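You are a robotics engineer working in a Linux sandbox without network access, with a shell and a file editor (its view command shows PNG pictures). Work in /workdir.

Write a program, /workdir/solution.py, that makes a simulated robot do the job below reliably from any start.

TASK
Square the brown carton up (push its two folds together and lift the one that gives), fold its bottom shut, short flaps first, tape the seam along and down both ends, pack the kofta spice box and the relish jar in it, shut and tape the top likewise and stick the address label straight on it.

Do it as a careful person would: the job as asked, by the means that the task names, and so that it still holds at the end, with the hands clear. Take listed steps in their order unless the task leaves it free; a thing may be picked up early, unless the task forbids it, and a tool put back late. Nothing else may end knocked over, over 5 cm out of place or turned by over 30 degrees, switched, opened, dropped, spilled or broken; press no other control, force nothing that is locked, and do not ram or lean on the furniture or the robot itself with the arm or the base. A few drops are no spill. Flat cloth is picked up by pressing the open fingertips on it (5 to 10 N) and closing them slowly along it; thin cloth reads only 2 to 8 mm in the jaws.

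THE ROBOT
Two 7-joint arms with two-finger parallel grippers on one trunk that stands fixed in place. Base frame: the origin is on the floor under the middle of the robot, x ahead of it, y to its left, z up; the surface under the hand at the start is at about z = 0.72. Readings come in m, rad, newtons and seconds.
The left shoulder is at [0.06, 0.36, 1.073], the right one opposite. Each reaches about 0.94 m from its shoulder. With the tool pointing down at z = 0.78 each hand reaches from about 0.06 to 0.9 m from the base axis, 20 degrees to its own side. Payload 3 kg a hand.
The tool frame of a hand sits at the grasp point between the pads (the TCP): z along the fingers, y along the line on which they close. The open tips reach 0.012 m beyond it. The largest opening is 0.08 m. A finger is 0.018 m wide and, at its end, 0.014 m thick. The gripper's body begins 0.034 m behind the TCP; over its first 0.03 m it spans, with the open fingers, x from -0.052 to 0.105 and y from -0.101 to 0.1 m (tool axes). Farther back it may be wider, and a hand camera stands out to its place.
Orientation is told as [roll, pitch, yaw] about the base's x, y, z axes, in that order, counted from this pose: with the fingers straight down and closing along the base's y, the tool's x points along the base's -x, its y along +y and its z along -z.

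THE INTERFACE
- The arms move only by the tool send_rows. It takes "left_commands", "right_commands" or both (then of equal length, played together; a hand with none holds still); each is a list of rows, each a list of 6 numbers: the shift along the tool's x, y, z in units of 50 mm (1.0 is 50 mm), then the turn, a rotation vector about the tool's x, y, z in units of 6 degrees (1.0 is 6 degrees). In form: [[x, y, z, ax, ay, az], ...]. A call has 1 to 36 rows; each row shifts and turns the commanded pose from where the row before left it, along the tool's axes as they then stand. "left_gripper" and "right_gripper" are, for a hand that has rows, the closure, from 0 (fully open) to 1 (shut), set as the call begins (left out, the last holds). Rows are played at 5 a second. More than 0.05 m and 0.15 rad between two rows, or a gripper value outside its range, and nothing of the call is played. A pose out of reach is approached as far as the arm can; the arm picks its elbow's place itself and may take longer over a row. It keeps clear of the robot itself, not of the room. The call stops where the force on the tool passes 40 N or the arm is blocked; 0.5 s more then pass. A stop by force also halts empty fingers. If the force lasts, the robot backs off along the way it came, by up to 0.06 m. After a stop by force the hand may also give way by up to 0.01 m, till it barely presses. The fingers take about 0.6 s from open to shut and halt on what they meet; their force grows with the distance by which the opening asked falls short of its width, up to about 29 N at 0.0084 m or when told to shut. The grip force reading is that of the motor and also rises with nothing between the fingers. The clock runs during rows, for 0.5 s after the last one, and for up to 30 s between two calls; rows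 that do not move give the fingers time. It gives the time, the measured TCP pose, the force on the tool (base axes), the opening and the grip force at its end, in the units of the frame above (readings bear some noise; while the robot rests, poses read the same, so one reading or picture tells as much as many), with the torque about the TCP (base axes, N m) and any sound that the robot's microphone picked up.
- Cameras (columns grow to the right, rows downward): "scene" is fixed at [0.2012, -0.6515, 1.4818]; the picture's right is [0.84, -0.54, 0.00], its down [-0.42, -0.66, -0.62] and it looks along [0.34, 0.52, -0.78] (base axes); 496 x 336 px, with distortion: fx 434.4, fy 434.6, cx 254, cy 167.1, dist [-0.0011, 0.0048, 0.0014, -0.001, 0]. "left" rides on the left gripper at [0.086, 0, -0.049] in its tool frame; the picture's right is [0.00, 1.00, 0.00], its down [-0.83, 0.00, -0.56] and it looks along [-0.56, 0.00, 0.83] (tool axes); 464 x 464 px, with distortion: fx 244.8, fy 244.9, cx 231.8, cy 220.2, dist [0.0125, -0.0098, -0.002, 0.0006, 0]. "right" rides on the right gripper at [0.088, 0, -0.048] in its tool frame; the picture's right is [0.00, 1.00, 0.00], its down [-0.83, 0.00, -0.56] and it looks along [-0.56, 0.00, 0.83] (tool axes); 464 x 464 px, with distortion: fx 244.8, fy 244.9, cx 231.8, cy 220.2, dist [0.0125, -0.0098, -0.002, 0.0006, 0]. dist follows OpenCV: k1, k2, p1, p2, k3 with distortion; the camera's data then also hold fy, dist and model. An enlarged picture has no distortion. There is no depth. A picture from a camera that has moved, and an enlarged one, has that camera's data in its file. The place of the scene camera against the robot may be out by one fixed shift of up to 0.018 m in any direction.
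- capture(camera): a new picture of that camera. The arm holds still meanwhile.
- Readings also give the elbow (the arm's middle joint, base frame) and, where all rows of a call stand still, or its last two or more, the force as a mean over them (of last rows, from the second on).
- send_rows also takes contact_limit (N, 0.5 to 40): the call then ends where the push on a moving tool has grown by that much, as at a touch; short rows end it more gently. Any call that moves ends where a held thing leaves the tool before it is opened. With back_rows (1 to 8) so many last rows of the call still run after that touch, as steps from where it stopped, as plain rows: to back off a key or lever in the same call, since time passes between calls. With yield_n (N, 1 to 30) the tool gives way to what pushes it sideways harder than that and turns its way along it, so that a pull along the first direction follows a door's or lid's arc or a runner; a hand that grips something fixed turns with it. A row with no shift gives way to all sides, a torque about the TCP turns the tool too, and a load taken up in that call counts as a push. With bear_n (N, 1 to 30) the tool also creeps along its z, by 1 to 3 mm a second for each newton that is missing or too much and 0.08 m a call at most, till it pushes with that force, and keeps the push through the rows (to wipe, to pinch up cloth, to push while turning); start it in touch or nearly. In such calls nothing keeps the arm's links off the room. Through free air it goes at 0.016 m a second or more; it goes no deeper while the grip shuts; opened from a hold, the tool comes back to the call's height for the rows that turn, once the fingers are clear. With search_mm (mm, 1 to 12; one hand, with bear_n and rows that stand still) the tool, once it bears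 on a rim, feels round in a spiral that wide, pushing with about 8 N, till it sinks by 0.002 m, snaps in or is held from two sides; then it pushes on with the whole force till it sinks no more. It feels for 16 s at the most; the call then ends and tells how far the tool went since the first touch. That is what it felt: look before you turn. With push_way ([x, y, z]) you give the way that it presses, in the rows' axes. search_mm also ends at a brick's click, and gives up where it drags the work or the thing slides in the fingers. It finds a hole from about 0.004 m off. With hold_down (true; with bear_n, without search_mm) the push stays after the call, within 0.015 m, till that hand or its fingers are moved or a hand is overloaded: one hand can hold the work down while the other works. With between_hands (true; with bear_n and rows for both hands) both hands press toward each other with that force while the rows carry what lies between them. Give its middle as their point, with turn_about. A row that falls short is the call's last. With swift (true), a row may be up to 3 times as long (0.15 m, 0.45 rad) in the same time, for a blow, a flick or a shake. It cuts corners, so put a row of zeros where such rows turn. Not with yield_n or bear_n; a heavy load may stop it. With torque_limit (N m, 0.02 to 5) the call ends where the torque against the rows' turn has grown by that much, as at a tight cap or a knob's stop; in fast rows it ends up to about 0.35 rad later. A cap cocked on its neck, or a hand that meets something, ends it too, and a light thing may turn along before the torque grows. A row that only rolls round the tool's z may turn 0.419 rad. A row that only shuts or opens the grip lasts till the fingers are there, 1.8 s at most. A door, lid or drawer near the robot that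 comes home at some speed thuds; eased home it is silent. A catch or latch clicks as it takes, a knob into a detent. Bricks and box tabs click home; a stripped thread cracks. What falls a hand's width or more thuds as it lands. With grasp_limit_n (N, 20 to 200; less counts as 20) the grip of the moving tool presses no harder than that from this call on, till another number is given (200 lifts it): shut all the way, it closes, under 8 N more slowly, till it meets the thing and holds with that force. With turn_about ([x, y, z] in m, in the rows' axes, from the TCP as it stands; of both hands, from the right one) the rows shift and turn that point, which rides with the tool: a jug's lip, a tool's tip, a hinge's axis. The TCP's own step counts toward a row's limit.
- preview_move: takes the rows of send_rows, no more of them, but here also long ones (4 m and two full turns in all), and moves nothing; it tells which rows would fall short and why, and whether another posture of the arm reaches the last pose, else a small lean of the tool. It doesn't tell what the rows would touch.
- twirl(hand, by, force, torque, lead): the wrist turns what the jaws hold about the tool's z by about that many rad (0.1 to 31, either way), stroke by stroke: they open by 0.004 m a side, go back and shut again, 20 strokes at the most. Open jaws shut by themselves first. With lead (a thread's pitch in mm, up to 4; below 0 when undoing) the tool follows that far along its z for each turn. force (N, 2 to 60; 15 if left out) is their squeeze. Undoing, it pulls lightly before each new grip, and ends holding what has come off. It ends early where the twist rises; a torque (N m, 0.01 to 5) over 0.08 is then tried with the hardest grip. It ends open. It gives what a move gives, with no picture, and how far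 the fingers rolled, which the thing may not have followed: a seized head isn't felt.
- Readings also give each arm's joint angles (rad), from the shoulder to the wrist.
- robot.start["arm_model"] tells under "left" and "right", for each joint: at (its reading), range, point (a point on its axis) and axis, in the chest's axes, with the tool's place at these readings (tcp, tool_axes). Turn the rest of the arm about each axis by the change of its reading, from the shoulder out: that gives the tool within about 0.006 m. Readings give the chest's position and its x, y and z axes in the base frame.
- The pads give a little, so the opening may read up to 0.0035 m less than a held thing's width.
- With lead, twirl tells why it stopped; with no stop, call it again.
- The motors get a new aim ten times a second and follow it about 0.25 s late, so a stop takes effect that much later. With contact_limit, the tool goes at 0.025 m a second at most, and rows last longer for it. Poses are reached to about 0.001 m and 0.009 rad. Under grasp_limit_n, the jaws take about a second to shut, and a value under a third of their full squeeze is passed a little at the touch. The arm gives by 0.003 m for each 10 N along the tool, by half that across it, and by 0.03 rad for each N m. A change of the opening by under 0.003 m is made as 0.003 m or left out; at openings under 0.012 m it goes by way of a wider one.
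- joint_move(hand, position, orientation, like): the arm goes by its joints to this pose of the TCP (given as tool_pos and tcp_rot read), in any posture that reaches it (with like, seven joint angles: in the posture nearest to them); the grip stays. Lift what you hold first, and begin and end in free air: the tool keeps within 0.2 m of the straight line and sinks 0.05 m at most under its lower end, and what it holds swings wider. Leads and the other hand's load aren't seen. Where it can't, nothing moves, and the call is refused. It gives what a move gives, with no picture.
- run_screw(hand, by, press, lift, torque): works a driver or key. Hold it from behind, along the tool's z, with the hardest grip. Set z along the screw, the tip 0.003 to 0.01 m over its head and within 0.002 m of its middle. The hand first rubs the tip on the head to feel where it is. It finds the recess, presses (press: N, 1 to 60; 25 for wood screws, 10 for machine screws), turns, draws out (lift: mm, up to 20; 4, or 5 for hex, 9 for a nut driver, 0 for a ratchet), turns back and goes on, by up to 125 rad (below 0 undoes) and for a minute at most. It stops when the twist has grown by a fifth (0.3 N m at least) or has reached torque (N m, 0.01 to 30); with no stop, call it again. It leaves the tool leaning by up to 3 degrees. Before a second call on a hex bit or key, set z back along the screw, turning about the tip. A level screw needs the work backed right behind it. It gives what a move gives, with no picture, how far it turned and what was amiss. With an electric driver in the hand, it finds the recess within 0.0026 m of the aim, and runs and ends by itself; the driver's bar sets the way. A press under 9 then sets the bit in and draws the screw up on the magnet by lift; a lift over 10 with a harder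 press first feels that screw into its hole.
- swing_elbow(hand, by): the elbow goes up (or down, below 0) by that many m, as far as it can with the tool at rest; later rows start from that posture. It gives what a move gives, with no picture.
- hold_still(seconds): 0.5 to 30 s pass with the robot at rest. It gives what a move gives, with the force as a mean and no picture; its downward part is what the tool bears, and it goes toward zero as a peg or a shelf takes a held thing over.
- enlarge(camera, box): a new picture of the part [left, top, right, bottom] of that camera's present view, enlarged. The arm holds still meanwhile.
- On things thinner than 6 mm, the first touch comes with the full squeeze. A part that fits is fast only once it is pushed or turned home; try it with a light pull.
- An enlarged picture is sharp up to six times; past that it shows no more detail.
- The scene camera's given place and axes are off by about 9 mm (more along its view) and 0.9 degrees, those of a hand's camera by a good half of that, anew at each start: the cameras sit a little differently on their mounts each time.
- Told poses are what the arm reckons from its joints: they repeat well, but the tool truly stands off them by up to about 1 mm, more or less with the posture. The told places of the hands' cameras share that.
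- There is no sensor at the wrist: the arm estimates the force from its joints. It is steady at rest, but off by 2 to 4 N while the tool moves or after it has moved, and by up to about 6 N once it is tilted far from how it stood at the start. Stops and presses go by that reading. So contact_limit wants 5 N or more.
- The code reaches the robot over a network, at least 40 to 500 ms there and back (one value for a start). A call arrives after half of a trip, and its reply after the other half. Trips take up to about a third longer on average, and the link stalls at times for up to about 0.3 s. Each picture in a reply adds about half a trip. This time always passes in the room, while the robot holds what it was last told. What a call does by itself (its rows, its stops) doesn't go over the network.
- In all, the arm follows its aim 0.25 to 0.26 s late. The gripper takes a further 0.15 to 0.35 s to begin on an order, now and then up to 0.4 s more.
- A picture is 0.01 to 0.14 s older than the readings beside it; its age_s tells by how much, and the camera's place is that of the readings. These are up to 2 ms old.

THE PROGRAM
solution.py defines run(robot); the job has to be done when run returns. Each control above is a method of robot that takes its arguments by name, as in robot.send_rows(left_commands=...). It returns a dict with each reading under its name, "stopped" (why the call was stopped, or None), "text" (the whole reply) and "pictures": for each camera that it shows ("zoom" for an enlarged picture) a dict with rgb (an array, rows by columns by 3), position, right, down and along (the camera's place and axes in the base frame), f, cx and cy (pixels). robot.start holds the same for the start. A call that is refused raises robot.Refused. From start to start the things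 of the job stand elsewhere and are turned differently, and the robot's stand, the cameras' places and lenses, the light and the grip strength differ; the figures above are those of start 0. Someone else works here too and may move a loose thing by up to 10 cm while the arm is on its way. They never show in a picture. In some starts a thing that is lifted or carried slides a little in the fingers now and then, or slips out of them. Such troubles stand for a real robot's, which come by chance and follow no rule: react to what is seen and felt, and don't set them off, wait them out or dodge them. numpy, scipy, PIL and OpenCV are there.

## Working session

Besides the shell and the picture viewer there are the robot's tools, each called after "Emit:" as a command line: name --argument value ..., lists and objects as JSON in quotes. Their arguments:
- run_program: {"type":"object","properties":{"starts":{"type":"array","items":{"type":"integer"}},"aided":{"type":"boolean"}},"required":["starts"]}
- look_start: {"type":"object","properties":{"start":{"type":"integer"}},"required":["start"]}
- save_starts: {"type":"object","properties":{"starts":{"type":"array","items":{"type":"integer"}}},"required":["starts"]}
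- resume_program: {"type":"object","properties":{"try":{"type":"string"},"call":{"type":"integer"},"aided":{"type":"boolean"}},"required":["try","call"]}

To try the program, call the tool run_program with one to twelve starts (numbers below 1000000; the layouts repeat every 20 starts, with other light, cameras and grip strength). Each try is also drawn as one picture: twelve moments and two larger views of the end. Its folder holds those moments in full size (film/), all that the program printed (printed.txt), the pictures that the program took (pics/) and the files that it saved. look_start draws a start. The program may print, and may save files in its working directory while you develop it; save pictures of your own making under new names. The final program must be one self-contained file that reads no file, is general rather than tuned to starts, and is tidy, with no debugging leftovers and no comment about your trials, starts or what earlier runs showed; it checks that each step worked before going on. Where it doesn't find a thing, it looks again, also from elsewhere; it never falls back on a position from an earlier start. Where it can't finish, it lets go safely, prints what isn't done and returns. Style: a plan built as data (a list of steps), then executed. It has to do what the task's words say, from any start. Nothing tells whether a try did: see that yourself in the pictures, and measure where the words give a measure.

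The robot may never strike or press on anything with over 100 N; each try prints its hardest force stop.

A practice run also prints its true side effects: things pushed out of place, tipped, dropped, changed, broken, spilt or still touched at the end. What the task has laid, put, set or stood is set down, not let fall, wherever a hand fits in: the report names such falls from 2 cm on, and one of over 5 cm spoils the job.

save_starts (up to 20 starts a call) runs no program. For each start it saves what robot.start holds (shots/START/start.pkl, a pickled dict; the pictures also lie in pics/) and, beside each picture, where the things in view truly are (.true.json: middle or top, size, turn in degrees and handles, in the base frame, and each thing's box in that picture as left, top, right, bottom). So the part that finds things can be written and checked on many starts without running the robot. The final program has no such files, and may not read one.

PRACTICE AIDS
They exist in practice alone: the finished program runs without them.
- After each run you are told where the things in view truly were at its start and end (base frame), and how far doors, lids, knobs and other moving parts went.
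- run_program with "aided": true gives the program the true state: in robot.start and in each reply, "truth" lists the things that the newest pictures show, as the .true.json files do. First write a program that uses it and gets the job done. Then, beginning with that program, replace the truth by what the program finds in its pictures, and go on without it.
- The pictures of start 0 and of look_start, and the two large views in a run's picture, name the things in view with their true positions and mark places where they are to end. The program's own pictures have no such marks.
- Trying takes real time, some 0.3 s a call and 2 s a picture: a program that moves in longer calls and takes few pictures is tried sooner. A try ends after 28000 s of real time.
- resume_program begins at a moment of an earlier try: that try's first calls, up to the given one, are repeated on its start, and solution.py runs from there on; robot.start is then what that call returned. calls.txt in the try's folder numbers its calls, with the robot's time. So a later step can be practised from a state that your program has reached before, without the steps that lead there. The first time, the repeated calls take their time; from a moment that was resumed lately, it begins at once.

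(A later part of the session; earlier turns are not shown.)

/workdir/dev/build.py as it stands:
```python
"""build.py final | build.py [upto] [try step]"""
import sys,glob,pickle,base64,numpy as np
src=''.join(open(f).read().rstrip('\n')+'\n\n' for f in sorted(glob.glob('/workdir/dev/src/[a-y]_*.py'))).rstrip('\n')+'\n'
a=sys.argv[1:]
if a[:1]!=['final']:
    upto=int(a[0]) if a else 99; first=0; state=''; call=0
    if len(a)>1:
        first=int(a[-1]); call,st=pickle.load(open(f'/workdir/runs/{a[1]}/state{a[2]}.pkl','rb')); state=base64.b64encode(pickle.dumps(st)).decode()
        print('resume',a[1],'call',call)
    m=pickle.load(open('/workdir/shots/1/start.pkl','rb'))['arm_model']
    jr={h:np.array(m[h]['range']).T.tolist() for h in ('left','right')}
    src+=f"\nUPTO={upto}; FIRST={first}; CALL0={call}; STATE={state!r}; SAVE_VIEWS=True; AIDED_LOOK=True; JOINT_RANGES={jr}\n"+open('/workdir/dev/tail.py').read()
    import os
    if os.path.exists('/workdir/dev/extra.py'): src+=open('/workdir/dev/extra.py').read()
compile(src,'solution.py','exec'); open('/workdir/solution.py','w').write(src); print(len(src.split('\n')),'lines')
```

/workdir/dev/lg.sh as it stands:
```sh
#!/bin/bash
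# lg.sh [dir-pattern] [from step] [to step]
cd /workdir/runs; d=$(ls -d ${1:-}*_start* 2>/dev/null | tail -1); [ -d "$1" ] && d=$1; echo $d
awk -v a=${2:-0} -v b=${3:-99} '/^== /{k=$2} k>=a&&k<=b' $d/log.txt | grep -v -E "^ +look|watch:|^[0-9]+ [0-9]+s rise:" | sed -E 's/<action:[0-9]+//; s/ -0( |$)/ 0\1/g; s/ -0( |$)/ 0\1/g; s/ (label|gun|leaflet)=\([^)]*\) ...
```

```bash
cd /workdir/dev; sed -n 135,165p src/f_poses.py; sed -n 220,231p src/f_poses.py; sed -n 260,272p src/f_poses.py; sed -n '/^def twist_and_lean/,/^def /p;/^def hand_axes/,/^def /p' src/*.py | head -40; cat dry.py | cut -c1-220 | head -75
```

```text
def squeezing(pivot, roll, push):
    """Both hands, nearly level, pressing on the long walls at the pivot (a place and its height)."""
    place, z = pivot
    up = turn(place.across, roll) @ Z
    poses = []
    for out, slant in ((place.across, 8 + roll / 6), (-place.across, 8)):
        fingers = -out * cos(slant) - up * sin(slant)
        camera = up * cos(slant) - out * sin(slant)
        R = np.column_stack([camera, np.cross(fingers, camera), fingers])
        poses.append(tip_at(place.at(z=z) + out * (SIDE - push + 0.009 * abs(sin(slant))), R))
    return poses


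def quarter_turn(start, end, corner, push=0.006):
    """The squeezed carton turned by 90 degrees, its lowest edge (along, below the pivot) just over the table."""
    pairs = [squeezing(start, -90, push)]
    for angle in np.linspace(0, 90, 16):
        place = Place(*(vec(*start[0]) + (vec(*end[0]) - start[0]) * angle / 90))
        pairs.append(squeezing((place, TABLE + 0.013 + corner[0] * sin(angle) + corner[1] * cos(angle)), angle - 90, push))
    return pairs + [squeezing(end, 0, push)]


def flip_turns(carton, goal):
    """Start, end and lowest edge of the two quarter turns that bring the inverted carton upright at the goal."""
    midway = goal._replace(yaw=min(goal.yaw, 12))
    return [((carton.shifted(-0.035), TABLE + 0.13), (midway.shifted(0.04), TABLE + END + 0.035), (END + 0.035, 0.13)),
            ((midway.shifted(0.002), TABLE + END + 0.02), (goal.shifted(0.02), TABLE + 0.087), (0.087, END + 0.02))]




def reach_margin(hand, poses):
    """How far the poses stay within the arm's reach, the wrist's turn and clear of the other arm's shoulder."""
    margins = []
    for pose in poses:
        stretch = np.linalg.norm(pose.wrist - SHOULDER[hand])
        twist = twist_and_lean(hand, pose)[0] - yaw_of(pose.p - SHOULDER[hand]) - (45 if hand == "right" else -45)
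        margins += [stretch - 0.3, 0.775 - stretch, (155 - abs(twist)) / 1000,
                    np.linalg.norm(pose.wrist - SHOULDER[hand] * (1, -1, 1)) - 0.2]
    return min(margins)

def taping_extremes(carton, rim):
    return [gun_on(carton, rim, *way) for way in ((0.14, -0.06, 84), (-0.133, 0, 40), (-0.133, -0.06, 58))]


def working_room(yaw):
    """The same for all that is done to the carton at its working place, which has that yaw."""
    carton = Place(0, 0, yaw)
    hands = [pose for turning in flip_turns(carton, carton) for pair in quarter_turn(*turning, -0.015)[1::4] for pose in pair]
    guns = taping_extremes(carton, RIM_UPRIGHT)
    return underside(hand_points(hands, 0.048), hand_points(guns, 0.022),
                     face_points(standing_faces((*carton, 90, *OPEN), RIM_INVERTED)),
                     *[block.points() for pose in guns for block in gun_blocks(pose)])
def hand_axes(camera_way, lean_way=None, lean=0.0):
    """Tool axes: fingers down and the camera towards camera_way, then leaned towards lean_way."""
    upright = np.column_stack([camera_way, np.cross(-Z, camera_way), -Z])
    return turn(np.cross(Z, camera_way if lean_way is None else lean_way), lean) @ upright


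def tip_at(point, R):
def twist_and_lean(hand, pose):
    """A pose's yaw, counted within the wrist's range, and the lean that comes on top of it."""
    axis = np.cross(-Z, pose.R[:, 2])
    lean = axis * np.arctan2(np.linalg.norm(axis), -pose.R[2, 2]) / max(np.linalg.norm(axis), 1e-9)
    middle = yaw_of(pose.p - SHOULDER[hand]) + (45 if hand == "right" else -45)
    yaw = middle + wrap(yaw_of(-Rotation.from_rotvec(-lean).apply(pose.R[:, 0])) - middle)
    return yaw, turn(Z, -yaw) @ lean


def within_reach(hand, pose):
"""dry run on known layouts: no physics, no pictures; reports joint limits and clearances. dry.py layouts..."""
from lays import *
import kin, traceback
ARM={h:kin.Arm(h) for h in HANDS}
class Mock:
    class Refused(Exception): pass
    def __init__(s,k):
        s.start=pickle.load(open(f'/workdir/shots/{k}/start.pkl','rb')); s.o=dict(s.start); s.q={h:vec(*s.start[h+'_joint angles']) for h in HANDS}
        s.P={h:Pose(vec(*s.start[h+'_tool_pos']),Rotation.from_euler('xyz',s.start[h+'_tcp_rot']).as_matrix()@FINGERS_DOWN) for h in HANDS}; s.t=0; s.bad={}; s.n=0
    def flag(s,kind,val):
        f=sys._getframe(2)
        while f.f_code.co_name in ('order','follow','go','go_both','fly','fly_both','rise','look_from','roll'): f=f.f_back
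        key=(s.step,f'{f.f_code.co_name}:{f.f_lineno}',kind); s.bad[key]=min(s.bad.get(key,9),val)
    def swing_elbow(s,**kw): return dict(s.o,stopped=None,text='')
    def send_rows(s,**kw):
        hs=[h for h in HANDS if h+'_commands' in kw]; s.n+=1; s.t+=.8
        for h in hs:
            g=kw.get(h+'_gripper')
            if g is not None:
                w=0.08*(1-g); J=s.job
                if g==1 and J.held and J.held[1]==h: w=THICKNESS.get(J.held[0],.003)
                elif g==1: w=.003
                s.o[h+'_width']=w
        rows=list(zip(*[kw[h+'_commands'] for h in hs]))
        for i,rr in enumerate(rows):
            s.t+=.2
            for h,r in zip(hs,rr):
                r=vec(*r); assert np.linalg.norm(r[:3])<=1 and np.linalg.norm(r[3:])*6<8.59
                p,R=s.P[h]; s.P[h]=Pose(p+R@r[:3]*.05,R@Rotation.from_rotvec(r[3:]*6,degrees=True).as_matrix())
            if not KIN: continue
            for h in hs:
                p,R=s.P[h]; last=s.__dict__.setdefault('last',{}).get(h)
                if last is not None and i<len(rows)-1 and np.linalg.norm(last.p-p)<.025 and np.abs(last.R-R).max()<.1: continue
                s.last[h]=s.P[h]; a=ARM[h]; q,e1,e2=a.ik(s.q[h],p,R,8); 
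                if e1>.002: q,e1,e2=a.ik(q,p,R,20)
                if e1>.002:
                    for q1 in (s.q[h],a.q0):
                        q2=a.ik(q1,p,R,60)
                        if q2[1]<e1-.001: q,e1,e2=q2
                        if e1<.002: break
                if e1<.002 and q[3]>.35: s.q[h]=q
                m=np.minimum(q-a.lo,a.hi-q)
                if e1+e2*.002>.003: s.flag(h[0]+'REACH'+f'j{m.argmin()+1}',-e1-e2*.002)
                elif m.min()<.08: s.flag(h[0]+f'j{m.argmin()+1}',m.min())
                pts=hand_points([s.P[h]],round(s.o[h+'_width'],2))
                if h=='right' and s.job.held and s.job.held[0]=='gun':
                    gp=np.concatenate([b.points() for b in gun_blocks(s.P[h])]); pts=np.concatenate([pts,gp])
                    if sys._getframe(3).f_back.f_code.co_name!='roll' and clearance(pts,[Block.standing(s.job.carton,(-END,END),(-SIDE,SIDE),(0,s.job.rim-TABLE+.005))])<.008: s.flag('gun-carton',clearance(pts,s.job.shape
                o=[x for x in HANDS if x!=h][0]
                for name,sh in s.job.shapes.items():
                    if name!='carton' and name not in s.free and not (name in('jar','box','gun') and np.linalg.norm(p[:2]-s.job.places[name][:2])<.06):
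                        c=clearance(pts,sh)
                        if c<.005: s.flag(h[0]+'-'+name,c)
                c=clearance(pts,hand_blocks(s.P[o],s.o[o+'_width']))
                if c<.015: s.flag('hands',c)
                A,B=a.fk(q)[2],ARM[o].fk(s.q[o])[2]
                d=min(np.linalg.norm(u-v) for u in (A[3],A[4],(A[3]+A[4])/2) for v in (B[3],B[4],(B[3]+B[4])/2))
                if d<.215: s.flag('arms',d)
        for h in HANDS: s.o[h+'_tool_pos']=s.P[h].p; s.o[h+'_tcp_rot']=Rotation.from_matrix(s.P[h].R@FINGERS_DOWN).as_euler('xyz')
        return dict(s.o,stopped=None,text='heard: rip, snap')
def _seek(job,name,views=(),near=None,roughly=False): job.note(name,job.places[name]); return job.places[name]
def _ml(job,guess,shear): job.watch(guess.at(z=TABLE+.17)); job.note('carton',guess); job.shear=88
def _ms(job,flaps=None,guess=None,views=None):
    flaps=job.flaps=job.flaps if flaps is None else flaps; p=guess or job.carton; job.watch(p.at(z=job.rim)); half=SIDE+FLAP*sin(max(0,-min(flaps))); job.note('carton',p,[Block.standing(p,(-END,END),(-half,half),(0,job.r
import lib; lib.handle_in=lambda v: vec(0,0,0); lib.fit_outline=lambda v,o,g,*a:(vec(*g),1); lib.tape_shows=lambda *a:True; lib.interior=lambda *a:0; lib.changed_area=lambda *a:1
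Job.park=lambda job: None; Job.look=lambda job,hand: type('V',(),dict(white=0,share=lambda *a:0))(); Job.confirm=lambda job,name,hand: None; Job.seek=_seek; Job.measure_lying=_ml; Job.measure_standing=_ms
if os.path.exists('dry_extra.py'): exec(open('dry_extra.py').read())
KIN=sys.argv[1]=='kin'; L=layouts(); ims=[]
for k in (map(int,sys.argv[2:]) if sys.argv[2:] else range(20)):
    r=Mock(k); job=r.job=Job(r); P=dict(L[k]); job.table=P.pop('table'); t0=time.time(); r.step=0; r.free=()
    for n,p in P.items(): job.note(n,p)
    job.arms.fly_both([PARK[h] for h in HANDS]); ex=[]; moves=0; before=dict(job.places)
    for r.step,st in list(enumerate(PLAN))[1:]:
        r.free=('label',) if 'label' in st.name else ()
        try: (r.step in(1,2,19) and st.done(job)) or st.action(job)
```

```bash
cd /workdir/dev; ls -d /workdir/runs/*_start{7,27,47,67,87,107,207,227,247} 2>/dev/null | xargs -n1 basename | tr '\n' ' '; echo; W=150 ./lg.sh 105_start207 10 10 | head -20; awk '$1>196 && $1<222' /workdir/runs/119_start247/calls.txt | tr '\n' ';'; sed -n '/    def fly(/,$p' src/e_arms.py
```

```text
052_start7 082_start7 085_start7 098_start67 099_start87 101_start107 101_start87 102_start207 105_start207 110_start227 119_start247 
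105_start207
== 10 turn it upright (call 171)
172 433s turn_over:1582 |L 397 -163 909 F -2 -1 -2 w48.1 e28 j5:0.13 tw0.8 |R 497 -348 908 F 0 0 -2 w48.1 e0 | = 
173 435s turn_over:1585 |L 396 -164 850 F -1 -1 -1 w48.1 e32 j5:0.21 tw0.7 |R 496 -347 849 F -1 1 -2 w48.1 e0 | = 
174 436s turn_over:1586 |L 404 -176 849 F -11 16 2 w47.3 e32 j5:0.20 tw0.7 |R 489 -338 849 F 8 -17 -3 w48.1 e0 | c 443 -171 846 y-150 t90 w87 t 0 0 0 
175 440s turn_over:1587 |L 491 -138 881 F -7 15 0 w48.1 e50 tw1.1 |R 526 -318 882 F 6 -16 -2 w48.1 e-5 | c 491 -153 842 y-89 t91 w87 t 0 0 0 1 
176 443s turn_over:1588 |L 492 -139 873 F -1 1 0 w47.8 e50 tw1.1 |R 527 -320 872 F -1 -2 -2 w48.1 e-5 | c 490 -153 834 y-79 t93 w87 t 0 0 0 1  STOP st
177 444s turn_over:1589 |L 487 -122 870 F -1 -2 0 w48.1 e50 tw1.1 |R 532 -331 870 F -2 -1 -1 w48.1 e-5 | c 490 -153 834 y-78 t93 w87 t 0 0 0 1 
178 447s turn_over:1585 |L 451 -131 854 F -1 0 -1 w48.1 e35 tw0.8 |R 493 -339 853 F 0 1 -1 w48.1 e-0 | = 
179 449s turn_over:1586 |L 456 -144 853 F -4 16 4 w47.0 e35 tw0.8 |R 490 -325 855 F 2 -15 3 w49.0 e0 | c 492 -152 834 y-79 t92 w88 t 0 0 0 1 
180 453s turn_over:1587 |L 439 -148 820 F -12 12 -2 w48.4 e67 j5:0.19 tw1.1 |R 534 -305 822 F 10 -11 -3 w48.7 e-4 | c 429 -172 784 y29 t89 w88 t 0 0 0
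181 456s turn_over:1588 |L 439 -148 809 F -3 1 -1 w48.1 e67 j5:0.22 tw1.1 |R 534 -305 811 F 0 -2 -3 w48.1 e-4 | c 429 -171 772 y29 t90 w88 t 0 0 0 1  
182 457s turn_over:1589 |L 434 -132 809 F -1 -1 -1 w48.1 e68 j5:0.22 tw1.0 |R 540 -318 808 F -1 -1 -2 w48.1 e-4 | = 
183 462s turn_over:1591 |L 414 -133 1040 F -1 1 -2 w48.1 e19 j5:0.11 tw1.4 |R 528 -337 1039 F 1 0 -1 w48.1 e5 | = 
   cpu 4s  carton=(0.469,-0.238,29)[-0,-1,0] jar=(0.551,0.150,0)[-0,0] box=(0.406,0.079,60)[-1,-1,-0] sh 92 fl 2 0 1 2 | c 429 -171 772 y29 t90 w88 t 
197 452.2 s send_rows;198 456.4 s send_rows;199 459.2 s send_rows;200 463.4 s send_rows;201 467.2 s send_rows;202 470.0 s send_rows;203 471.2 s send_rows;204 473.5 s send_rows;205 475.1 s send_rows;206 482.4 s send_rows;207 483.6 s send_rows;208 485.8 s send_rows;209 487.6 s send_rows;210 490.0 s send_rows;211 490.1 s capture;212 490.2 s capture;213 494.6 s send_rows;214 496.0 s joint_move;215 497.2 s joint_move;216 501.0 s send_rows;217 504.8 s send_rows;218 505.6 s joint_move;219 506.4 s joint_move;220 508.8 s send_rows;221 508.9 s capture;    def fly(self, hand, pose, *then, **options):
        return self.go(hand, *glide(hand, self.aim[hand], pose), *then, **options)

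    def fly_both(self, pair, *then, **options):
        glides = [glide(hand, self.aim[hand], pose) for hand, pose in zip(HANDS, pair)]
        return self.go_both(*zip(*glides), *then, **options)

    def rise(self, *hands, height=1.03, **options):
        """Takes the hands (or both) straight up to the height, if they are under it."""
        low = [hand for hand in hands or HANDS if self.aim[hand].p[2] < height - 0.001]
        if low:
            self.follow({hand: [self.aim[hand].at_height(height)] for hand in low}, (), **options)

    def settle(self, hand):
        """Rows are steps from the robot's own aim; with the hand at rest in free air, this one is brought in line with it."""
        if np.linalg.norm(self.pose(hand).p - self.aim[hand].p) > 0.0018:
            self.aim[hand] = Pose(self.pose(hand).p, self.aim[hand].R)

    def twist(self, hand):
        """How far the upper arm is twisted, which happens bit by bit as the hand travels."""
        return abs(np.degrees(self.reply[hand + "_joint angles"][2]))

    def lift_elbow(self, hand, height):
        with suppress(Trouble):
            self.order("swing_elbow", hand=hand, by=height)

    def take_posture(self, hand, pose, joints):
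        angles = Rotation.from_matrix(pose.R @ FINGERS_DOWN).as_euler("xyz")
        self.order("joint_move", hand=hand, position=pose.p.tolist(), orientation=angles.tolist(), like=joints)
        self.aim[hand] = self.pose(hand)

    def picture(self, hand):
        return self.robot.capture(camera=hand)["pictures"][hand]
```

```bash
cd /workdir/dev; python build.py 11; grep -n "j5\|f'j{\| e{" tail.py | cut -c1-260
```

```text
2177 lines
38:                        m+=f" |{h[0].upper()} {_r(o[h+'_tool_pos'],1000)} F {_r(o[h+'_wrist_force'])} w{o[h+'_width']*1000:.1f} e{swivel(h,o):.0f}"+(f" j{g.argmin()+1}:{g.min():.2f}" if g.min()<0.3 else '')+(f' tw{q[2]:.1f}' if abs(q[2])>.7 else '')
```

Emit:
run_program --starts '[247]' --aided true

```text
start 247: the program ran to its end; ended at 419 s after 186 calls; force stops 0; side effects: none; picture: runs/120_start247/film.png
truly, at the start (base frame, m): brown carton middle [0.489, -0.215, 0.722], turned -86.0 degrees; kofta spice box middle [0.405, 0.08, 0.74], turned 60.0 degrees; brown carton inside top [0.444, -0.219, 0.798], turned -86.0 degrees; relish jar middle [0.4, -0.021, 0.752], turned 126.0 degrees; address label middle [0.587, -0.024, 0.795], turned -91.0 degrees; label feeder middle [0.613, -0.025, 0.757], turned -91.0 degrees; brown carton back bottom flap middle [0.411, -0.371, 0.731], turned to 0.0 degrees (shut 90.0, open 0.0); brown carton back wall middle [0.5, -0.365, 0.731], turned to 178.0 degrees (shut 90.0, open 0.0); red tape gun middle [0.477, -0.559, 0.749], turned 11.0 degrees; brown carton back top flap middle [0.588, -0.358, 0.731], turned to 0.0 degrees (shut 90.0, open 0.0); brown carton front bottom flap middle [0.4, -0.222, 0.722], turned to 0.0 degrees (shut 90.0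, open 0.0); brown carton left bottom flap middle [0.402, -0.186, 0.728], turned to 0.0 degrees (shut 90.0, open 0.0); brown carton left top flap middle [0.571, -0.174, 0.728], turned to 0.0 degrees (shut 90.0, open 0.0); brown carton left wall middle [0.486, -0.18, 0.728], turned to 2.0 degrees (shut 90.0, open 0.0); brown carton front top flap middle [0.577, -0.209, 0.722], turned to 0.0 degrees (shut 90.0, open 0.0)
truly, at the end (base frame, m): brown carton middle [0.429, -0.171, 0.772], turned 29.0 degrees; kofta spice box middle [0.405, 0.08, 0.74], turned 60.0 degrees; relish jar middle [0.55, 0.15, 0.752], turned 127.0 degrees; address label middle [0.587, -0.024, 0.795], turned -91.0 degrees; brown carton front top flap middle [0.429, -0.171, 0.861], turned to 0.4 degrees (shut 90.0, open 0.0); brown carton left top flap middle [0.372, -0.291, 0.857], turned to 0.1 degrees (shut 90.0, open 0.0); brown carton back top flap middle [0.509, -0.301, 0.861], turned to 1.0 degrees (shut 90.0, open 0.0); brown carton right top flap middle [0.567, -0.181, 0.857], turned to -0.0 degrees (shut 90.0, open 0.0); brown carton left wall middle [0.372, -0.291, 0.772], turned to 87.5 degrees (shut 90.0, open 0.0); brown carton back wall middle [0.51, -0.301, 0.772], turned to 92.5 degrees (shut 90.0, open 0.0); brown carton left bottom flap middle [0.404, -0.271, 0.726], turned to 89.9 degrees (shut 90.0, open 0.0); brown carton front bottom flap middle [0.447, -0.204, 0.722], turned to 90.2 degrees (shut 90.0, open 0.0); brown carton right wall middle [0.567, -0.181, 0.772], turned to 87.5 degrees (shut 90.0, open 0.0); red tape gun middle [0.475, -0.62, 0.749], turned 12.0 degrees; brown carton right bottom flap middle [0.534, -0.201, 0.726], turned to 89.9 degrees (shut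 90.0, open 0.0); label feeder middle [0.613, -0.025, 0.757], turned -91.0 degrees
truly, parts that move: brown carton back bottom flap turns from 90 (shut) to 0 (open) degrees: 0 at the start, -19.5 to 90.5 on the way, 90.2 at the end; brown carton back wall turns from 90 (shut) to 0 (open) degrees: 178 at the start, 45 to 178 on the way, 92.5 at the end; brown carton back top flap turns from 90 (shut) to 0 (open) degrees: 0 at the start, 0 to 4.5 on the way, 1 at the end; brown carton front bottom flap turns from 90 (shut) to 0 (open) degrees: 0 at the start, -2.4 to 90.3 on the way, 90.2 at the end; brown carton left bottom flap turns from 90 (shut) to 0 (open) degrees: 0 at the start, 0 to 114.5 on the way, 89.9 at the end; brown carton left top flap turns from 90 (shut) to 0 (open) degrees: 0 at the start, 0 to 0.1 on the way, 0.1 at the end; brown carton left wall turns from 90 (shut) to 0 (open) degrees: 2 at the start, 2 to 135.1 on the way, 87.5 at the end; brown carton front top flap turns from 90 (shut) to 0 (open) degrees: 0 at the start, -1.6 to 2.2 on the way, 0.4 at the end
Stopped, as end of the practice. Not done: spread the top open; pack the spice box; pack the relish jar; fold
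```

```bash
cd /workdir/dev; W=140 ./lg.sh 120_start247 9 10 | grep -v "roll:\|handle\|fit \|drift" | cut -c1-140 | tail -32; sed -n '/^def swivel/,/^def /p' tail.py | head -8; grep -n "j[0-9]:0\.[01]" /workdir/runs/117_start*/log.txt /workdir/runs/109_start*/log.txt | sed 's/.*runs\///; s/\/log.txt:[0-9]*:/ /' | awk '{for(i=1;i<=NF;i++) if($i ~ /^j[0-9]:0\.[01]/) print $4, $i, $1}' | sort | awk '{k=$1" "substr($2,1,2); v=substr($2,4); n[k]++; if(!(k in m)||v<m[k]){m[k]=v;r[k]=$3}} END{for(k in m) print k,m[k],n[k],r[k]}' | sort -k3
```

```text
134 292s take:1383<tape_seam:1689 |R 447 -582 746 F -2 2 -1 w55.7 e2 | = 
135 294s take:1387<tape_seam:1689 |R 447 -582 746 F -2 2 -1 w21.8 e2 | =  inhand -33 17 -3 t0
138 300s tape_seam:1697 |R 554 -377 950 F 1 0 -5 w21.8 e6 | = 
139 302s hold_seam:1658<tape_seam:1698 |L 401 -284 958 F 0 1 -1 w79.7 e9 | = 
140 305s hold_seam:1659<tape_seam:1698 |L 402 -286 912 F 1 -1 14 w78.7 e9 | c 442 -169 846 y-150 t90 w88 b 90 90 89 88 t 0 0 2 2 
141 307s tape_seam:1700 |R 554 -375 1112 F 0 2 -8 w21.8 e6 | c 442 -169 846 y-150 t90 w88 b 90 90 90 88 t 0 0 2 2 
144 310s tape_seam:1700 |R 612 -156 1110 F 1 0 -8 w21.8 e9 | c 442 -169 846 y-150 t90 w88 b 90 90 90 89 t 0 0 2 1 
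147 311s lift_elbow:844<tape_seam:1702 |R 612 -157 1110 F 2 0 -8 w21.8 e9 | c 442 -169 846 y-150 t90 w87 b 90 90 90 89 t 0 0 2 1 
152 326s tape_seam:1709 |L 401 -283 983 F 1 1 1 w79.7 e8 | = 
153 329s tape_seam:1710 |L 350 -13 1066 F 1 0 0 w79.7 e-4 | = 
156 344s hold_seam:1658<tape_seam:1713 |L 523 -214 958 F 0 0 1 w79.7 e13 | = 
157 347s hold_seam:1659<tape_seam:1713 |L 524 -215 911 F -1 2 12 w79.7 e13 | c 442 -169 846 y-150 t90 w87 t 0 0 1 1 
162 361s tape_seam:1721 |L 523 -214 1022 F 2 1 -2 w79.7 e13 | c 442 -169 846 y-149 t90 w87 t 0 0 1 1 
163 368s lay_gun_back:1675<tape_seam:1722 |R 445 -644 751 F -1 2 -4 w21.8 e-2 | = 
164 369s set_down:1410<lay_gun_back:1676 |R 445 -643 746 F -1 2 -4 w21.8 e-2 | = 
165 371s release:1400<set_down:1411 |R 445 -644 746 F -1 1 0 w56.0 e-2 | = 
   tape_shows True
   cpu 1s  carton=(0.479,-0.237,31)[0,-1,-0] jar=(0.550,0.150,0)[0,-0] box=(0.405,0.079,60)[-0,-0,-0] sh 88 fl 88 91 126 90 | c 442 -169 846
== 10 turn it upright (call 170)
171 384s turn_over:1605 |L 396 -164 909 F 4 3 1 w47.7 e36 j5:0.16 tw1.0 |R 500 -348 911 F 0 -1 -4 w48.0 e2 | = 
172 385s turn_over:1608 |L 396 -164 849 F 4 3 0 w47.7 e39 j5:0.24 tw0.8 |R 500 -349 851 F 0 -2 -3 w48.0 e2 | = 
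173 386s turn_over:1609 |L 404 -177 849 F -8 15 6 w47.4 e40 j5:0.23 tw0.8 |R 492 -338 851 F 9 -15 -3 w48.0 e2 | c 443 -171 846 y-149 t90 w87
174 390s turn_over:1610 |L 490 -139 881 F -2 15 -2 w47.7 e65 tw1.3 |R 527 -319 884 F 6 -13 -2 w48.0 e-3 | c 490 -155 840 y142 t90 w87 t 0 0 
175 392s turn_over:1611 |L 490 -140 874 F 3 3 1 w47.7 e65 tw1.3 |R 527 -320 877 F 0 -2 -5 w48.0 e-3 | c 490 -154 834 y-79 t92 w87 t 0 0 0 1 
176 393s turn_over:1612 |L 488 -122 870 F 3 2 2 w47.7 e65 tw1.2 |R 531 -330 870 F 1 0 -1 w48.0 e-4 | c 490 -154 834 y-79 t93 w87 t 0 0 0 1 
177 396s turn_over:1608 |L 452 -130 854 F 3 2 -1 w47.7 e48 tw1.0 |R 492 -339 853 F 1 0 -2 w48.0 e1 | = 
178 398s turn_over:1609 |L 456 -144 854 F -2 19 7 w47.0 e47 tw1.0 |R 489 -325 854 F 2 -15 1 w48.6 e2 | c 492 -152 834 y-79 t92 w88 t 0 0 0 1
179 402s turn_over:1610 |L 440 -147 820 F -9 14 -2 w48.0 e73 j5:0.20 tw1.1 |R 534 -304 822 F 11 -12 -4 w48.3 e-2 | c 429 -171 783 y29 t88 w8
180 404s turn_over:1611 |L 440 -147 809 F 3 4 1 w47.7 e73 j5:0.23 tw1.1 |R 535 -305 810 F 1 -1 -3 w48.0 e-2 | c 429 -171 772 y29 t90 w88 t 0
181 405s turn_over:1612 |L 434 -132 809 F 2 2 0 w47.7 e73 j5:0.23 tw1.1 |R 540 -317 809 F 0 1 -2 w48.0 e-3 | = 
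182 409s turn_over:1614 |L 415 -134 1040 F 3 1 1 w47.7 e27 j5:0.11 tw1.4 |R 527 -337 1039 F 2 0 -4 w48.0 e5 | = 
   cpu 4s  carton=(0.469,-0.237,30)[-0,-0,1] jar=(0.550,0.150,0)[0,-0] box=(0.405,0.079,60)[-0,-0,-0] sh 92 fl 2 0 2 2 | c 429 -171 772 y29 
def swivel(h,o):
    R_=Rotation.from_euler('xyz',o[h+'_tcp_rot']).as_matrix()@FINGERS_DOWN; a=unit(vec(*o[h+'_tool_pos'])-R_[:,2]*.21-SHOULDER[h]); side=unit(np.cross(Z,a)); up=np.cross(a,side); e=vec(*o[h+'_elbow'])-SHOULDER[h]
    return np.degrees(np.arctan2(e@side*(1 if h=='left' else -1),e@up))
class Proxy:
    def __init__(s,robot): s._r=robot; s.start=robot.start; s.Refused=robot.Refused; s._note(robot.start)
    def _note(s,o):
        t=o.get('truth') or []
        for x in (t.get('things',[]) if isinstance(t,dict) else t): TRUTH[x['name']]=x
peel_label:1821<action:2115 j5 0.09 2 109_start100
square_up:1495<action:2115 j4 0.11 1 109_start51
peel_label:1839<action:2133 j5 0.13 1 117_start380
square_up:1502<action:2115 j4 0.13 3 109_start51
square_up:1501<action:2115 j4 0.13 4 109_start102
peel_label:1824<action:2115 j5 0.14 2 109_start100
square_up:1507<action:2115 j4 0.14 2 109_start102
relocate:1426<arrange:1445 j4 0.14 3 109_start51
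take:1356<relocate:1421 j4 0.14 3 109_start51
square_up:1519<action:2133 j4 0.15 1 117_start317
square_up:1525<action:2133 j4 0.15 1 117_start317
peel_label:1823<action:2115 j5 0.15 2 109_start100
square_up:1520<action:2133 j4 0.16 1 117_start317
turn_over:1600<action:2133 j5 0.16 1 117_start317
peel_label:1842<action:2133 j5 0.16 1 117_start380
survey:1269<action:2115 j4 0.16 3 109_start51
square_up:1498<action:2115 j4 0.17 1 109_start51
square_up:1508<action:2115 j4 0.17 2 109_start51
take:1360<relocate:1421 j4 0.17 3 109_start211
square_up:1500<action:2115 j4 0.18 1 109_start51
peel_label:1841<action:2133 j5 0.18 1 117_start380
```

```bash
cd /workdir/dev; ls; wc -l src/*; cat src/k_erect* | sed -n 1,400p
```

```text
base.py
build.py
c2.py
cast.py
coll.py
dry.py
e1.py
e10.py
e11.py
e12.py
e13.py
e14.py
e15.py
e16.py
e17.py
e18.py
e19.py
e2.py
e20.py
e21.py
e22.py
e23.py
e24.py
e25.py
e26.py
e27.py
e28.py
e29.py
e3.py
e30.py
e31.py
e32.py
e33.py
e34.py
e35.py
e36.py
e37.py
e38.py
e39.py
e4.py
e40.py
e41.py
e42.py
e43.py
e44.py
e45.py
e46.py
e5.py
e6.py
e7.py
e8.py
e9.py
ed.py
ext.py
final_103.txt
final_110.txt
final_119.txt
k1.py
k10.py
k11.py
k12.py
k13.py
k14.py
k2.py
k20.py
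k3.py
k4.py
k5.py
k6.py
k7.py
k8.py
k9.py
kin.py
lay.py
lays.py
leaf.py
lg.sh
lib.py
mkx.sh
mont.py
o2.py
ortho.py
sm.py
spots.pkl
src
sub.py
t1.py
t2.py
t_ev.py
t_ev2.py
t_ev3.py
t_ev4.py
t_flap.py
t_grey.py
t_gun.py
t_h.py
t_h2.py
t_h3.py
t_jar.py
t_peel.py
t_spots.py
t_spots2.py
t_sq.py
t_stand.py
t_tape.py
t_tape2.py
t_true.py
t_white.py
tail.py
v1.py
v2.py
v3.py
v4.py
v5.py
v6.py
v7.py
v8.py
v9.py
x1.py
x_head.py
  200 src/a_geom.py
  256 src/c_view.py
  264 src/d_things.py
  132 src/e_arms.py
  271 src/f_poses.py
  173 src/h_scene.py
  182 src/j_room.py
  134 src/k_erect.py
  160 src/m_close.py
  121 src/p_pack.py
  131 src/y_plan.py
 2024 total

# ---------------------------------------------------------------- steps: erecting the carton

def slide_flat(job):
    """Drags the flat carton, under the right fingertips, to where there is room to square it."""
    arms, flat, goal = job.arms, job.carton, job.spots["square"]
    way = [job.spots["corner"], goal] if flat.distance(goal) > 0.03 else [goal]

    def on_top(place, up=-0.005):
        return tip_at(place.at(0.075, 0, TABLE + 0.013 + up), hand_axes(-place.across))

    arms.rise()
    arms.fly("right", on_top(flat, 0.2), grip=0, rest=1)
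    job.confirm("carton", "right")
    arms.go("right", on_top(flat, 0.012))
    arms.go("right", on_top(flat), step=0.004, rest=1)
    arms.go("right", *map(on_top, way), step=0.01, spin=2, rest=1)
    job.note("carton", goal)
    job.find_carton()


def square_up(job):
    """Pushes the two folds together, lifts the one that gives and bends it past square, so that it stays."""
    arms, flat, start = job.arms, job.carton, job.shear
    lying = flat.shifted(DRIFT)

    def opening(angle):
        push = np.interp(angle, (4, 12, 20, 30, 45), (0.013, 0.009, 0.006, 0.004, 0.003))
        return squaring(drifted(flat, angle), angle, push, np.interp(angle, (20, 60, 85), (0, -0.001, -0.003)))

    def bearing_down(angle):
        return squaring(lying, angle, 0.003, np.interp(angle, (95, 120, 137), (-0.006, -0.003, -0.001)))[1]

    beside = squaring(flat, start, -0.008)
    arms.rise()
    arms.fly_both([pose.at_height(0.98) for pose in beside], [pose.raised(0.04) for pose in beside], grips=(0.3, 0.3), rest=1)
    values, found = fit_outline([job.look(hand) for hand in HANDS], LYING, (*flat, start), (0.01, 0.01, 5, 1), (20, 12, 7, 4))
    require(found > 0.25 and flat.distance(Place(*values[:3])) < 0.01, "the carton is not where it was")
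    require(not arms.go_both(beside, contact_limit=10), "a finger came down on the flat carton")
    job.shear = 20
    arms.go_both(opening(start), step=0.003, rest=2)
    arms.go_both(*[opening(angle) for angle in (*np.arange(3, 20, 1.5), *np.arange(21, 91, 3)) if angle > start], step=0.01)
    arms.go("right", bearing_down(84), step=0.002, rest=1)
    left = arms.aim["left"].moved(-flat.along * 0.025)
    arms.go("left", left, step=0.005)
    arms.go("left", left.moved(Z * 0.3 - flat.along * 0.05))
    arms.go("right", *map(bearing_down, np.linspace(87, 136, 17)), step=0.01, rest=2)
    arms.go("right", *[squaring(lying, angle, 0.002, 0.001)[1] for angle in np.linspace(133, 88, 12)], step=0.012)
    arms.go("right", arms.aim["right"].moved(flat.along * 0.02 + Z * 0.08))
    job.measure_lying(lying, 88)


def stand_up(job):
    """Lifts the lying carton by a flap, so that it swings bottom up, and stands it on its top flaps."""
    arms, lying = job.arms, job.carton
    above, *approach, pinch = down_to_roof(lying, job.shear)
    idle = ASIDE if yaw_of(pinch.wrist - SHOULDER["right"]) > 40 else PARK     # turns the shoulder's flat side to the left wrist
    arms.fly_both([above, idle["right"]], grips=(0.5, 0))
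    arms.go("left", *approach, pinch, step=0.02, spin=4, rest=1)
    arms.go("left", pinch.raised(0.015), grip=1, step=0.003, rest=1)
    require(arms.width("left") > 0.0012, "the fingers missed the flap")
    hanging, *righting, rest = [stood_down(job.spots["stand"], tilt) for tilt in (19, 13, 7, 2, 0)]
    job.held = ("carton", "left", rest)
    arms.go("left", *lifted_by_roof(pinch, lying), step=0.015, spin=5)
    arms.fly("left", hanging.raised(0.02), step=0.02, spin=6, rest=2)
    arms.go("left", *[pose.raised(0.002) for pose in (hanging, *righting)], step=0.007)
    set_down(job, rest)
    job.rim, job.shear = RIM_INVERTED, 77
    job.measure_standing(guess=job.spots["stand"])


def true_up(job):
    """Both hands squeeze the standing carton, which has sagged askew, square again by its sharp corners."""
    arms, corners = job.arms, partial(astride_corners, job.carton)
    ready = corners(job.shear, 0.025)
    arms.fly_both([pose.raised(0.14) for pose in ready], ready, grips=(0.68, 0.68))
    arms.go_both(*map(corners, np.linspace(job.shear, 97, 10)), step=0.005, rest=2)
    arms.go_both(corners(88), corners(88, 0.025), step=0.008)
    job.shear = 84
    job.measure_standing()


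def fold_short_flaps_together(job):
    """Both hands fold the bottom's short flaps in at once, so that their pushes cancel."""
    arms = job.arms
    flaps = job.flap(NEAR_END), job.flap(FAR_END)

    def pushing(angle, gap=0.0):
        radius = np.interp(angle, (20, 45, 90, 120), (0.06, 0.04, 0.029, 0.031))
        return [flap.on_face(angle, radius, hand_axes(flap.out, lean=55), gap=gap) for flap in flaps]

    ready = pushing(0, 0.03)
    arms.fly_both([Pose(pose.p + Z * 0.1 + flap.out * 0.03, hand_axes(flap.out, lean=30)) for pose, flap in zip(ready, flaps)],
                  ready, grips=(1, 1))
    arms.go_both(*map(pushing, np.arange(0, 121, 5)), step=0.01, rest=3)
    arms.go_both(*map(pushing, (95, 70, 40)), step=0.015)
    arms.go_both([arms.aim[hand].moved(Z * 0.05 + flap.out * 0.05) for hand, flap in zip(HANDS, flaps)])
    job.shear = 88
    job.measure_standing((0, 60, 0, 60))


def turn_to_work(job):
    """Lifts the carton by a long flap and sets it down where the tape gun can run along it."""
    arms, goal = job.arms, job.spots["work"]
    flap = max(job.flap(RIGHT_SIDE), job.flap(LEFT_SIDE), key=lambda flap: flap.out @ (Y - X))
    pinch, rest = flap.pinch(1), Flap.of(goal, RIM_INVERTED, LEFT_SIDE, flap.angle).pinch(1)
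    arms.fly_both([pinch.raised(0.07), PARK["right"]], grips=(0.6, 0))
    arms.go("left", pinch, step=0.02)
    arms.go("left", grip=1, rest=4)
    require(arms.width("left") > 0.0012, "the fingers missed the flap")
    job.held = ("carton", "left", rest)
    arms.go("left", pinch.raised(0.03), step=0.012)
    arms.fly("left", rest.raised(0.03), step=0.015, spin=5)
    set_down(job, rest)
    job.measure_standing(guess=goal)


def turn_over(job):
    """Both hands squeeze the carton and turn it upright, in two quarter turns."""
    arms, goal = job.arms, job.spots["work"]
    turns = flip_turns(job.carton, goal)
    ready = squeezing(turns[0][0], -90, -0.015)
    arms.fly_both([pose.raised(0.2) for pose in ready], [pose.raised(0.06) for pose in ready], grips=(0.4, 0.4))
    for start, end, corner in turns:
        first, *turning, last = quarter_turn(start, end, corner)
        arms.go_both(squeezing(start, -90, -0.015), step=0.02)
        arms.go_both(first, step=0.006, rest=1)
        arms.go_both(*turning, step=0.018, spin=7)
        arms.go_both([pose.raised(-0.005) for pose in last], step=0.002, contact_limit=7)
        arms.go_both(squeezing(end, 0, -0.015), step=0.01)
    job.rim = RIM_UPRIGHT
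    arms.go_both(*[squeezing((goal, TABLE + up), roll, -0.025)
                   for up, roll in ((0.09, 0), (0.12, -30), (0.15, -60), (0.18, -90), (0.32, -90))])
    job.measure_standing(OPEN, goal)
```

```bash
cd /workdir/dev; cat src/e_arms*
```

```text
# ---------------------------------------------------------------- the arms

CAMERA = Pose(vec(0.087, 0, -0.0485), turn(Y, -34.26) @ turn(Z, 90))      # in tool axes


def viewpoint(eye, target, yaw):
    """The hand pose that puts its camera at the eye, looking at the target."""
    along = unit(target - eye)
    right = unit(heading(yaw + 90) - along * (heading(yaw + 90) @ along))
    R = np.column_stack([right, np.cross(along, right), along]) @ CAMERA.R.T
    return Pose(eye - R @ CAMERA.p, R)


def twist_and_lean(hand, pose):
    """A pose's yaw, counted within the wrist's range, and the lean that comes on top of it."""
    axis = np.cross(-Z, pose.R[:, 2])
    lean = axis * np.arctan2(np.linalg.norm(axis), -pose.R[2, 2]) / max(np.linalg.norm(axis), 1e-9)
    middle = yaw_of(pose.p - SHOULDER[hand]) + (45 if hand == "right" else -45)
    yaw = middle + wrap(yaw_of(-Rotation.from_rotvec(-lean).apply(pose.R[:, 0])) - middle)
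    return yaw, turn(Z, -yaw) @ lean


def within_reach(hand, pose):
    arm = pose.wrist - SHOULDER[hand]
    return pose.moved(-unit(arm) * max(0, np.linalg.norm(arm) - 0.775))


def glide(hand, start, end, count=8):
    """Poses from start to end that turn the wrist the way round that it can go."""
    (yaw0, lean0), (yaw1, lean1) = twist_and_lean(hand, start), twist_and_lean(hand, end)
    poses = [Pose(start.p + (end.p - start.p) * t, turn(Z, yaw0 + (yaw1 - yaw0) * t)
                  @ Rotation.from_rotvec(lean0 + (lean1 - lean0) * t).as_matrix() @ FINGERS_DOWN)
             for t in np.arange(1, count) / count]
    return [within_reach(hand, pose) for pose in poses] + [end]


class Arms:
    """Sends the hands along poses and keeps their latest readings."""

    def __init__(self, robot):
        self.robot, self.reply, self.heard = robot, robot.start, ""
        self.aim = {hand: self.pose(hand) for hand in HANDS}

    def pose(self, hand):
        R = Rotation.from_euler("xyz", self.reply[hand + "_tcp_rot"]).as_matrix() @ FINGERS_DOWN
        return Pose(vec(*self.reply[hand + "_tool_pos"]), R)

    def width(self, hand):
        return self.reply[hand + "_width"]

    def order(self, control, **arguments):
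        try:
            self.reply = getattr(self.robot, control)(**arguments)
        except self.robot.Refused as refusal:
            self.aim = {hand: self.pose(hand) for hand in HANDS}
            raise Trouble(str(refusal)) from None

    def rows_for(self, paths, step, spin):
        rows = {hand: [] for hand in paths}
        for ends in zip(*paths.values()):
            legs = [(end.p - self.aim[hand].p, Rotation.from_matrix(self.aim[hand].R.T @ end.R).as_rotvec(degrees=True))
                    for hand, end in zip(paths, ends)]
            count = int(max(max(np.linalg.norm(shift) / step, np.linalg.norm(twist) / spin) for shift, twist in legs)) + 1
            for hand, end, (shift, twist) in zip(paths, ends, legs):
                for k in range(count):
                    R = self.aim[hand].R @ Rotation.from_rotvec(twist * k / count, degrees=True).as_matrix()
                    rows[hand].append(np.concatenate([R.T @ shift / 0.05, twist / 6]) / count)
                self.aim[hand] = end
        return rows

    def follow(self, paths, grips, step=0.048, spin=8.4, rest=0, **options):
        """Plays the hands' paths together. True if a touch that was asked for ended them."""
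        rows = {hand: np.array(own + [np.zeros(6)] * rest) for hand, own in self.rows_for(paths, step, spin).items()}
        options.update({hand + "_gripper": grip for hand, grip in zip(paths, grips) if grip is not None})
        for first in range(0, max(map(len, rows.values())), 36):
            commands = {hand + "_commands": own[first:first + 36].tolist() for hand, own in rows.items()}
            self.order("send_rows", **commands, **options)
            lines = self.reply["text"].splitlines()
            self.heard += " ".join(line for line in lines if line.startswith("heard"))
            fault = self.reply["stopped"] or next((line for line in lines if "out of reach" in line), None)
            if fault:
                self.aim.update({hand: self.pose(hand) for hand in paths})
                if "as much as was asked" in fault:
                    return True
                raise Trouble(fault)
        return False

    def go(self, hand, *poses, grip=None, **options):
        return self.follow({hand: poses or [self.aim[hand]]}, [grip], **options)

    def go_both(self, *pairs, grips=(None, None), **options):
        """Each pair is a pose for the left hand and one for the right; None keeps a hand where it is."""
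        paths = {hand: [self.aim[hand]] for hand in HANDS}
        for pair in pairs:
            for hand, pose in zip(HANDS, pair):
                paths[hand].append(paths[hand][-1] if pose is None else pose)
        return self.follow({hand: path[1:] for hand, path in paths.items()}, grips, **options)

    def fly(self, hand, pose, *then, **options):
        return self.go(hand, *glide(hand, self.aim[hand], pose), *then, **options)

    def fly_both(self, pair, *then, **options):
        glides = [glide(hand, self.aim[hand], pose) for hand, pose in zip(HANDS, pair)]
        return self.go_both(*zip(*glides), *then, **options)

    def rise(self, *hands, height=1.03, **options):
        """Takes the hands (or both) straight up to the height, if they are under it."""
        low = [hand for hand in hands or HANDS if self.aim[hand].p[2] < height - 0.001]
        if low:
            self.follow({hand: [self.aim[hand].at_height(height)] for hand in low}, (), **options)

    def settle(self, hand):
        """Rows are steps from the robot's own aim; with the hand at rest in free air, this one is brought in line with it."""
        if np.linalg.norm(self.pose(hand).p - self.aim[hand].p) > 0.0018:
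            self.aim[hand] = Pose(self.pose(hand).p, self.aim[hand].R)

    def twist(self, hand):
        """How far the upper arm is twisted, which happens bit by bit as the hand travels."""
        return abs(np.degrees(self.reply[hand + "_joint angles"][2]))

    def lift_elbow(self, hand, height):
        with suppress(Trouble):
            self.order("swing_elbow", hand=hand, by=height)

    def take_posture(self, hand, pose, joints):
        angles = Rotation.from_matrix(pose.R @ FINGERS_DOWN).as_euler("xyz")
        self.order("joint_move", hand=hand, position=pose.p.tolist(), orientation=angles.tolist(), like=joints)
        self.aim[hand] = self.pose(hand)

    def picture(self, hand):
        return self.robot.capture(camera=hand)["pictures"][hand]
```

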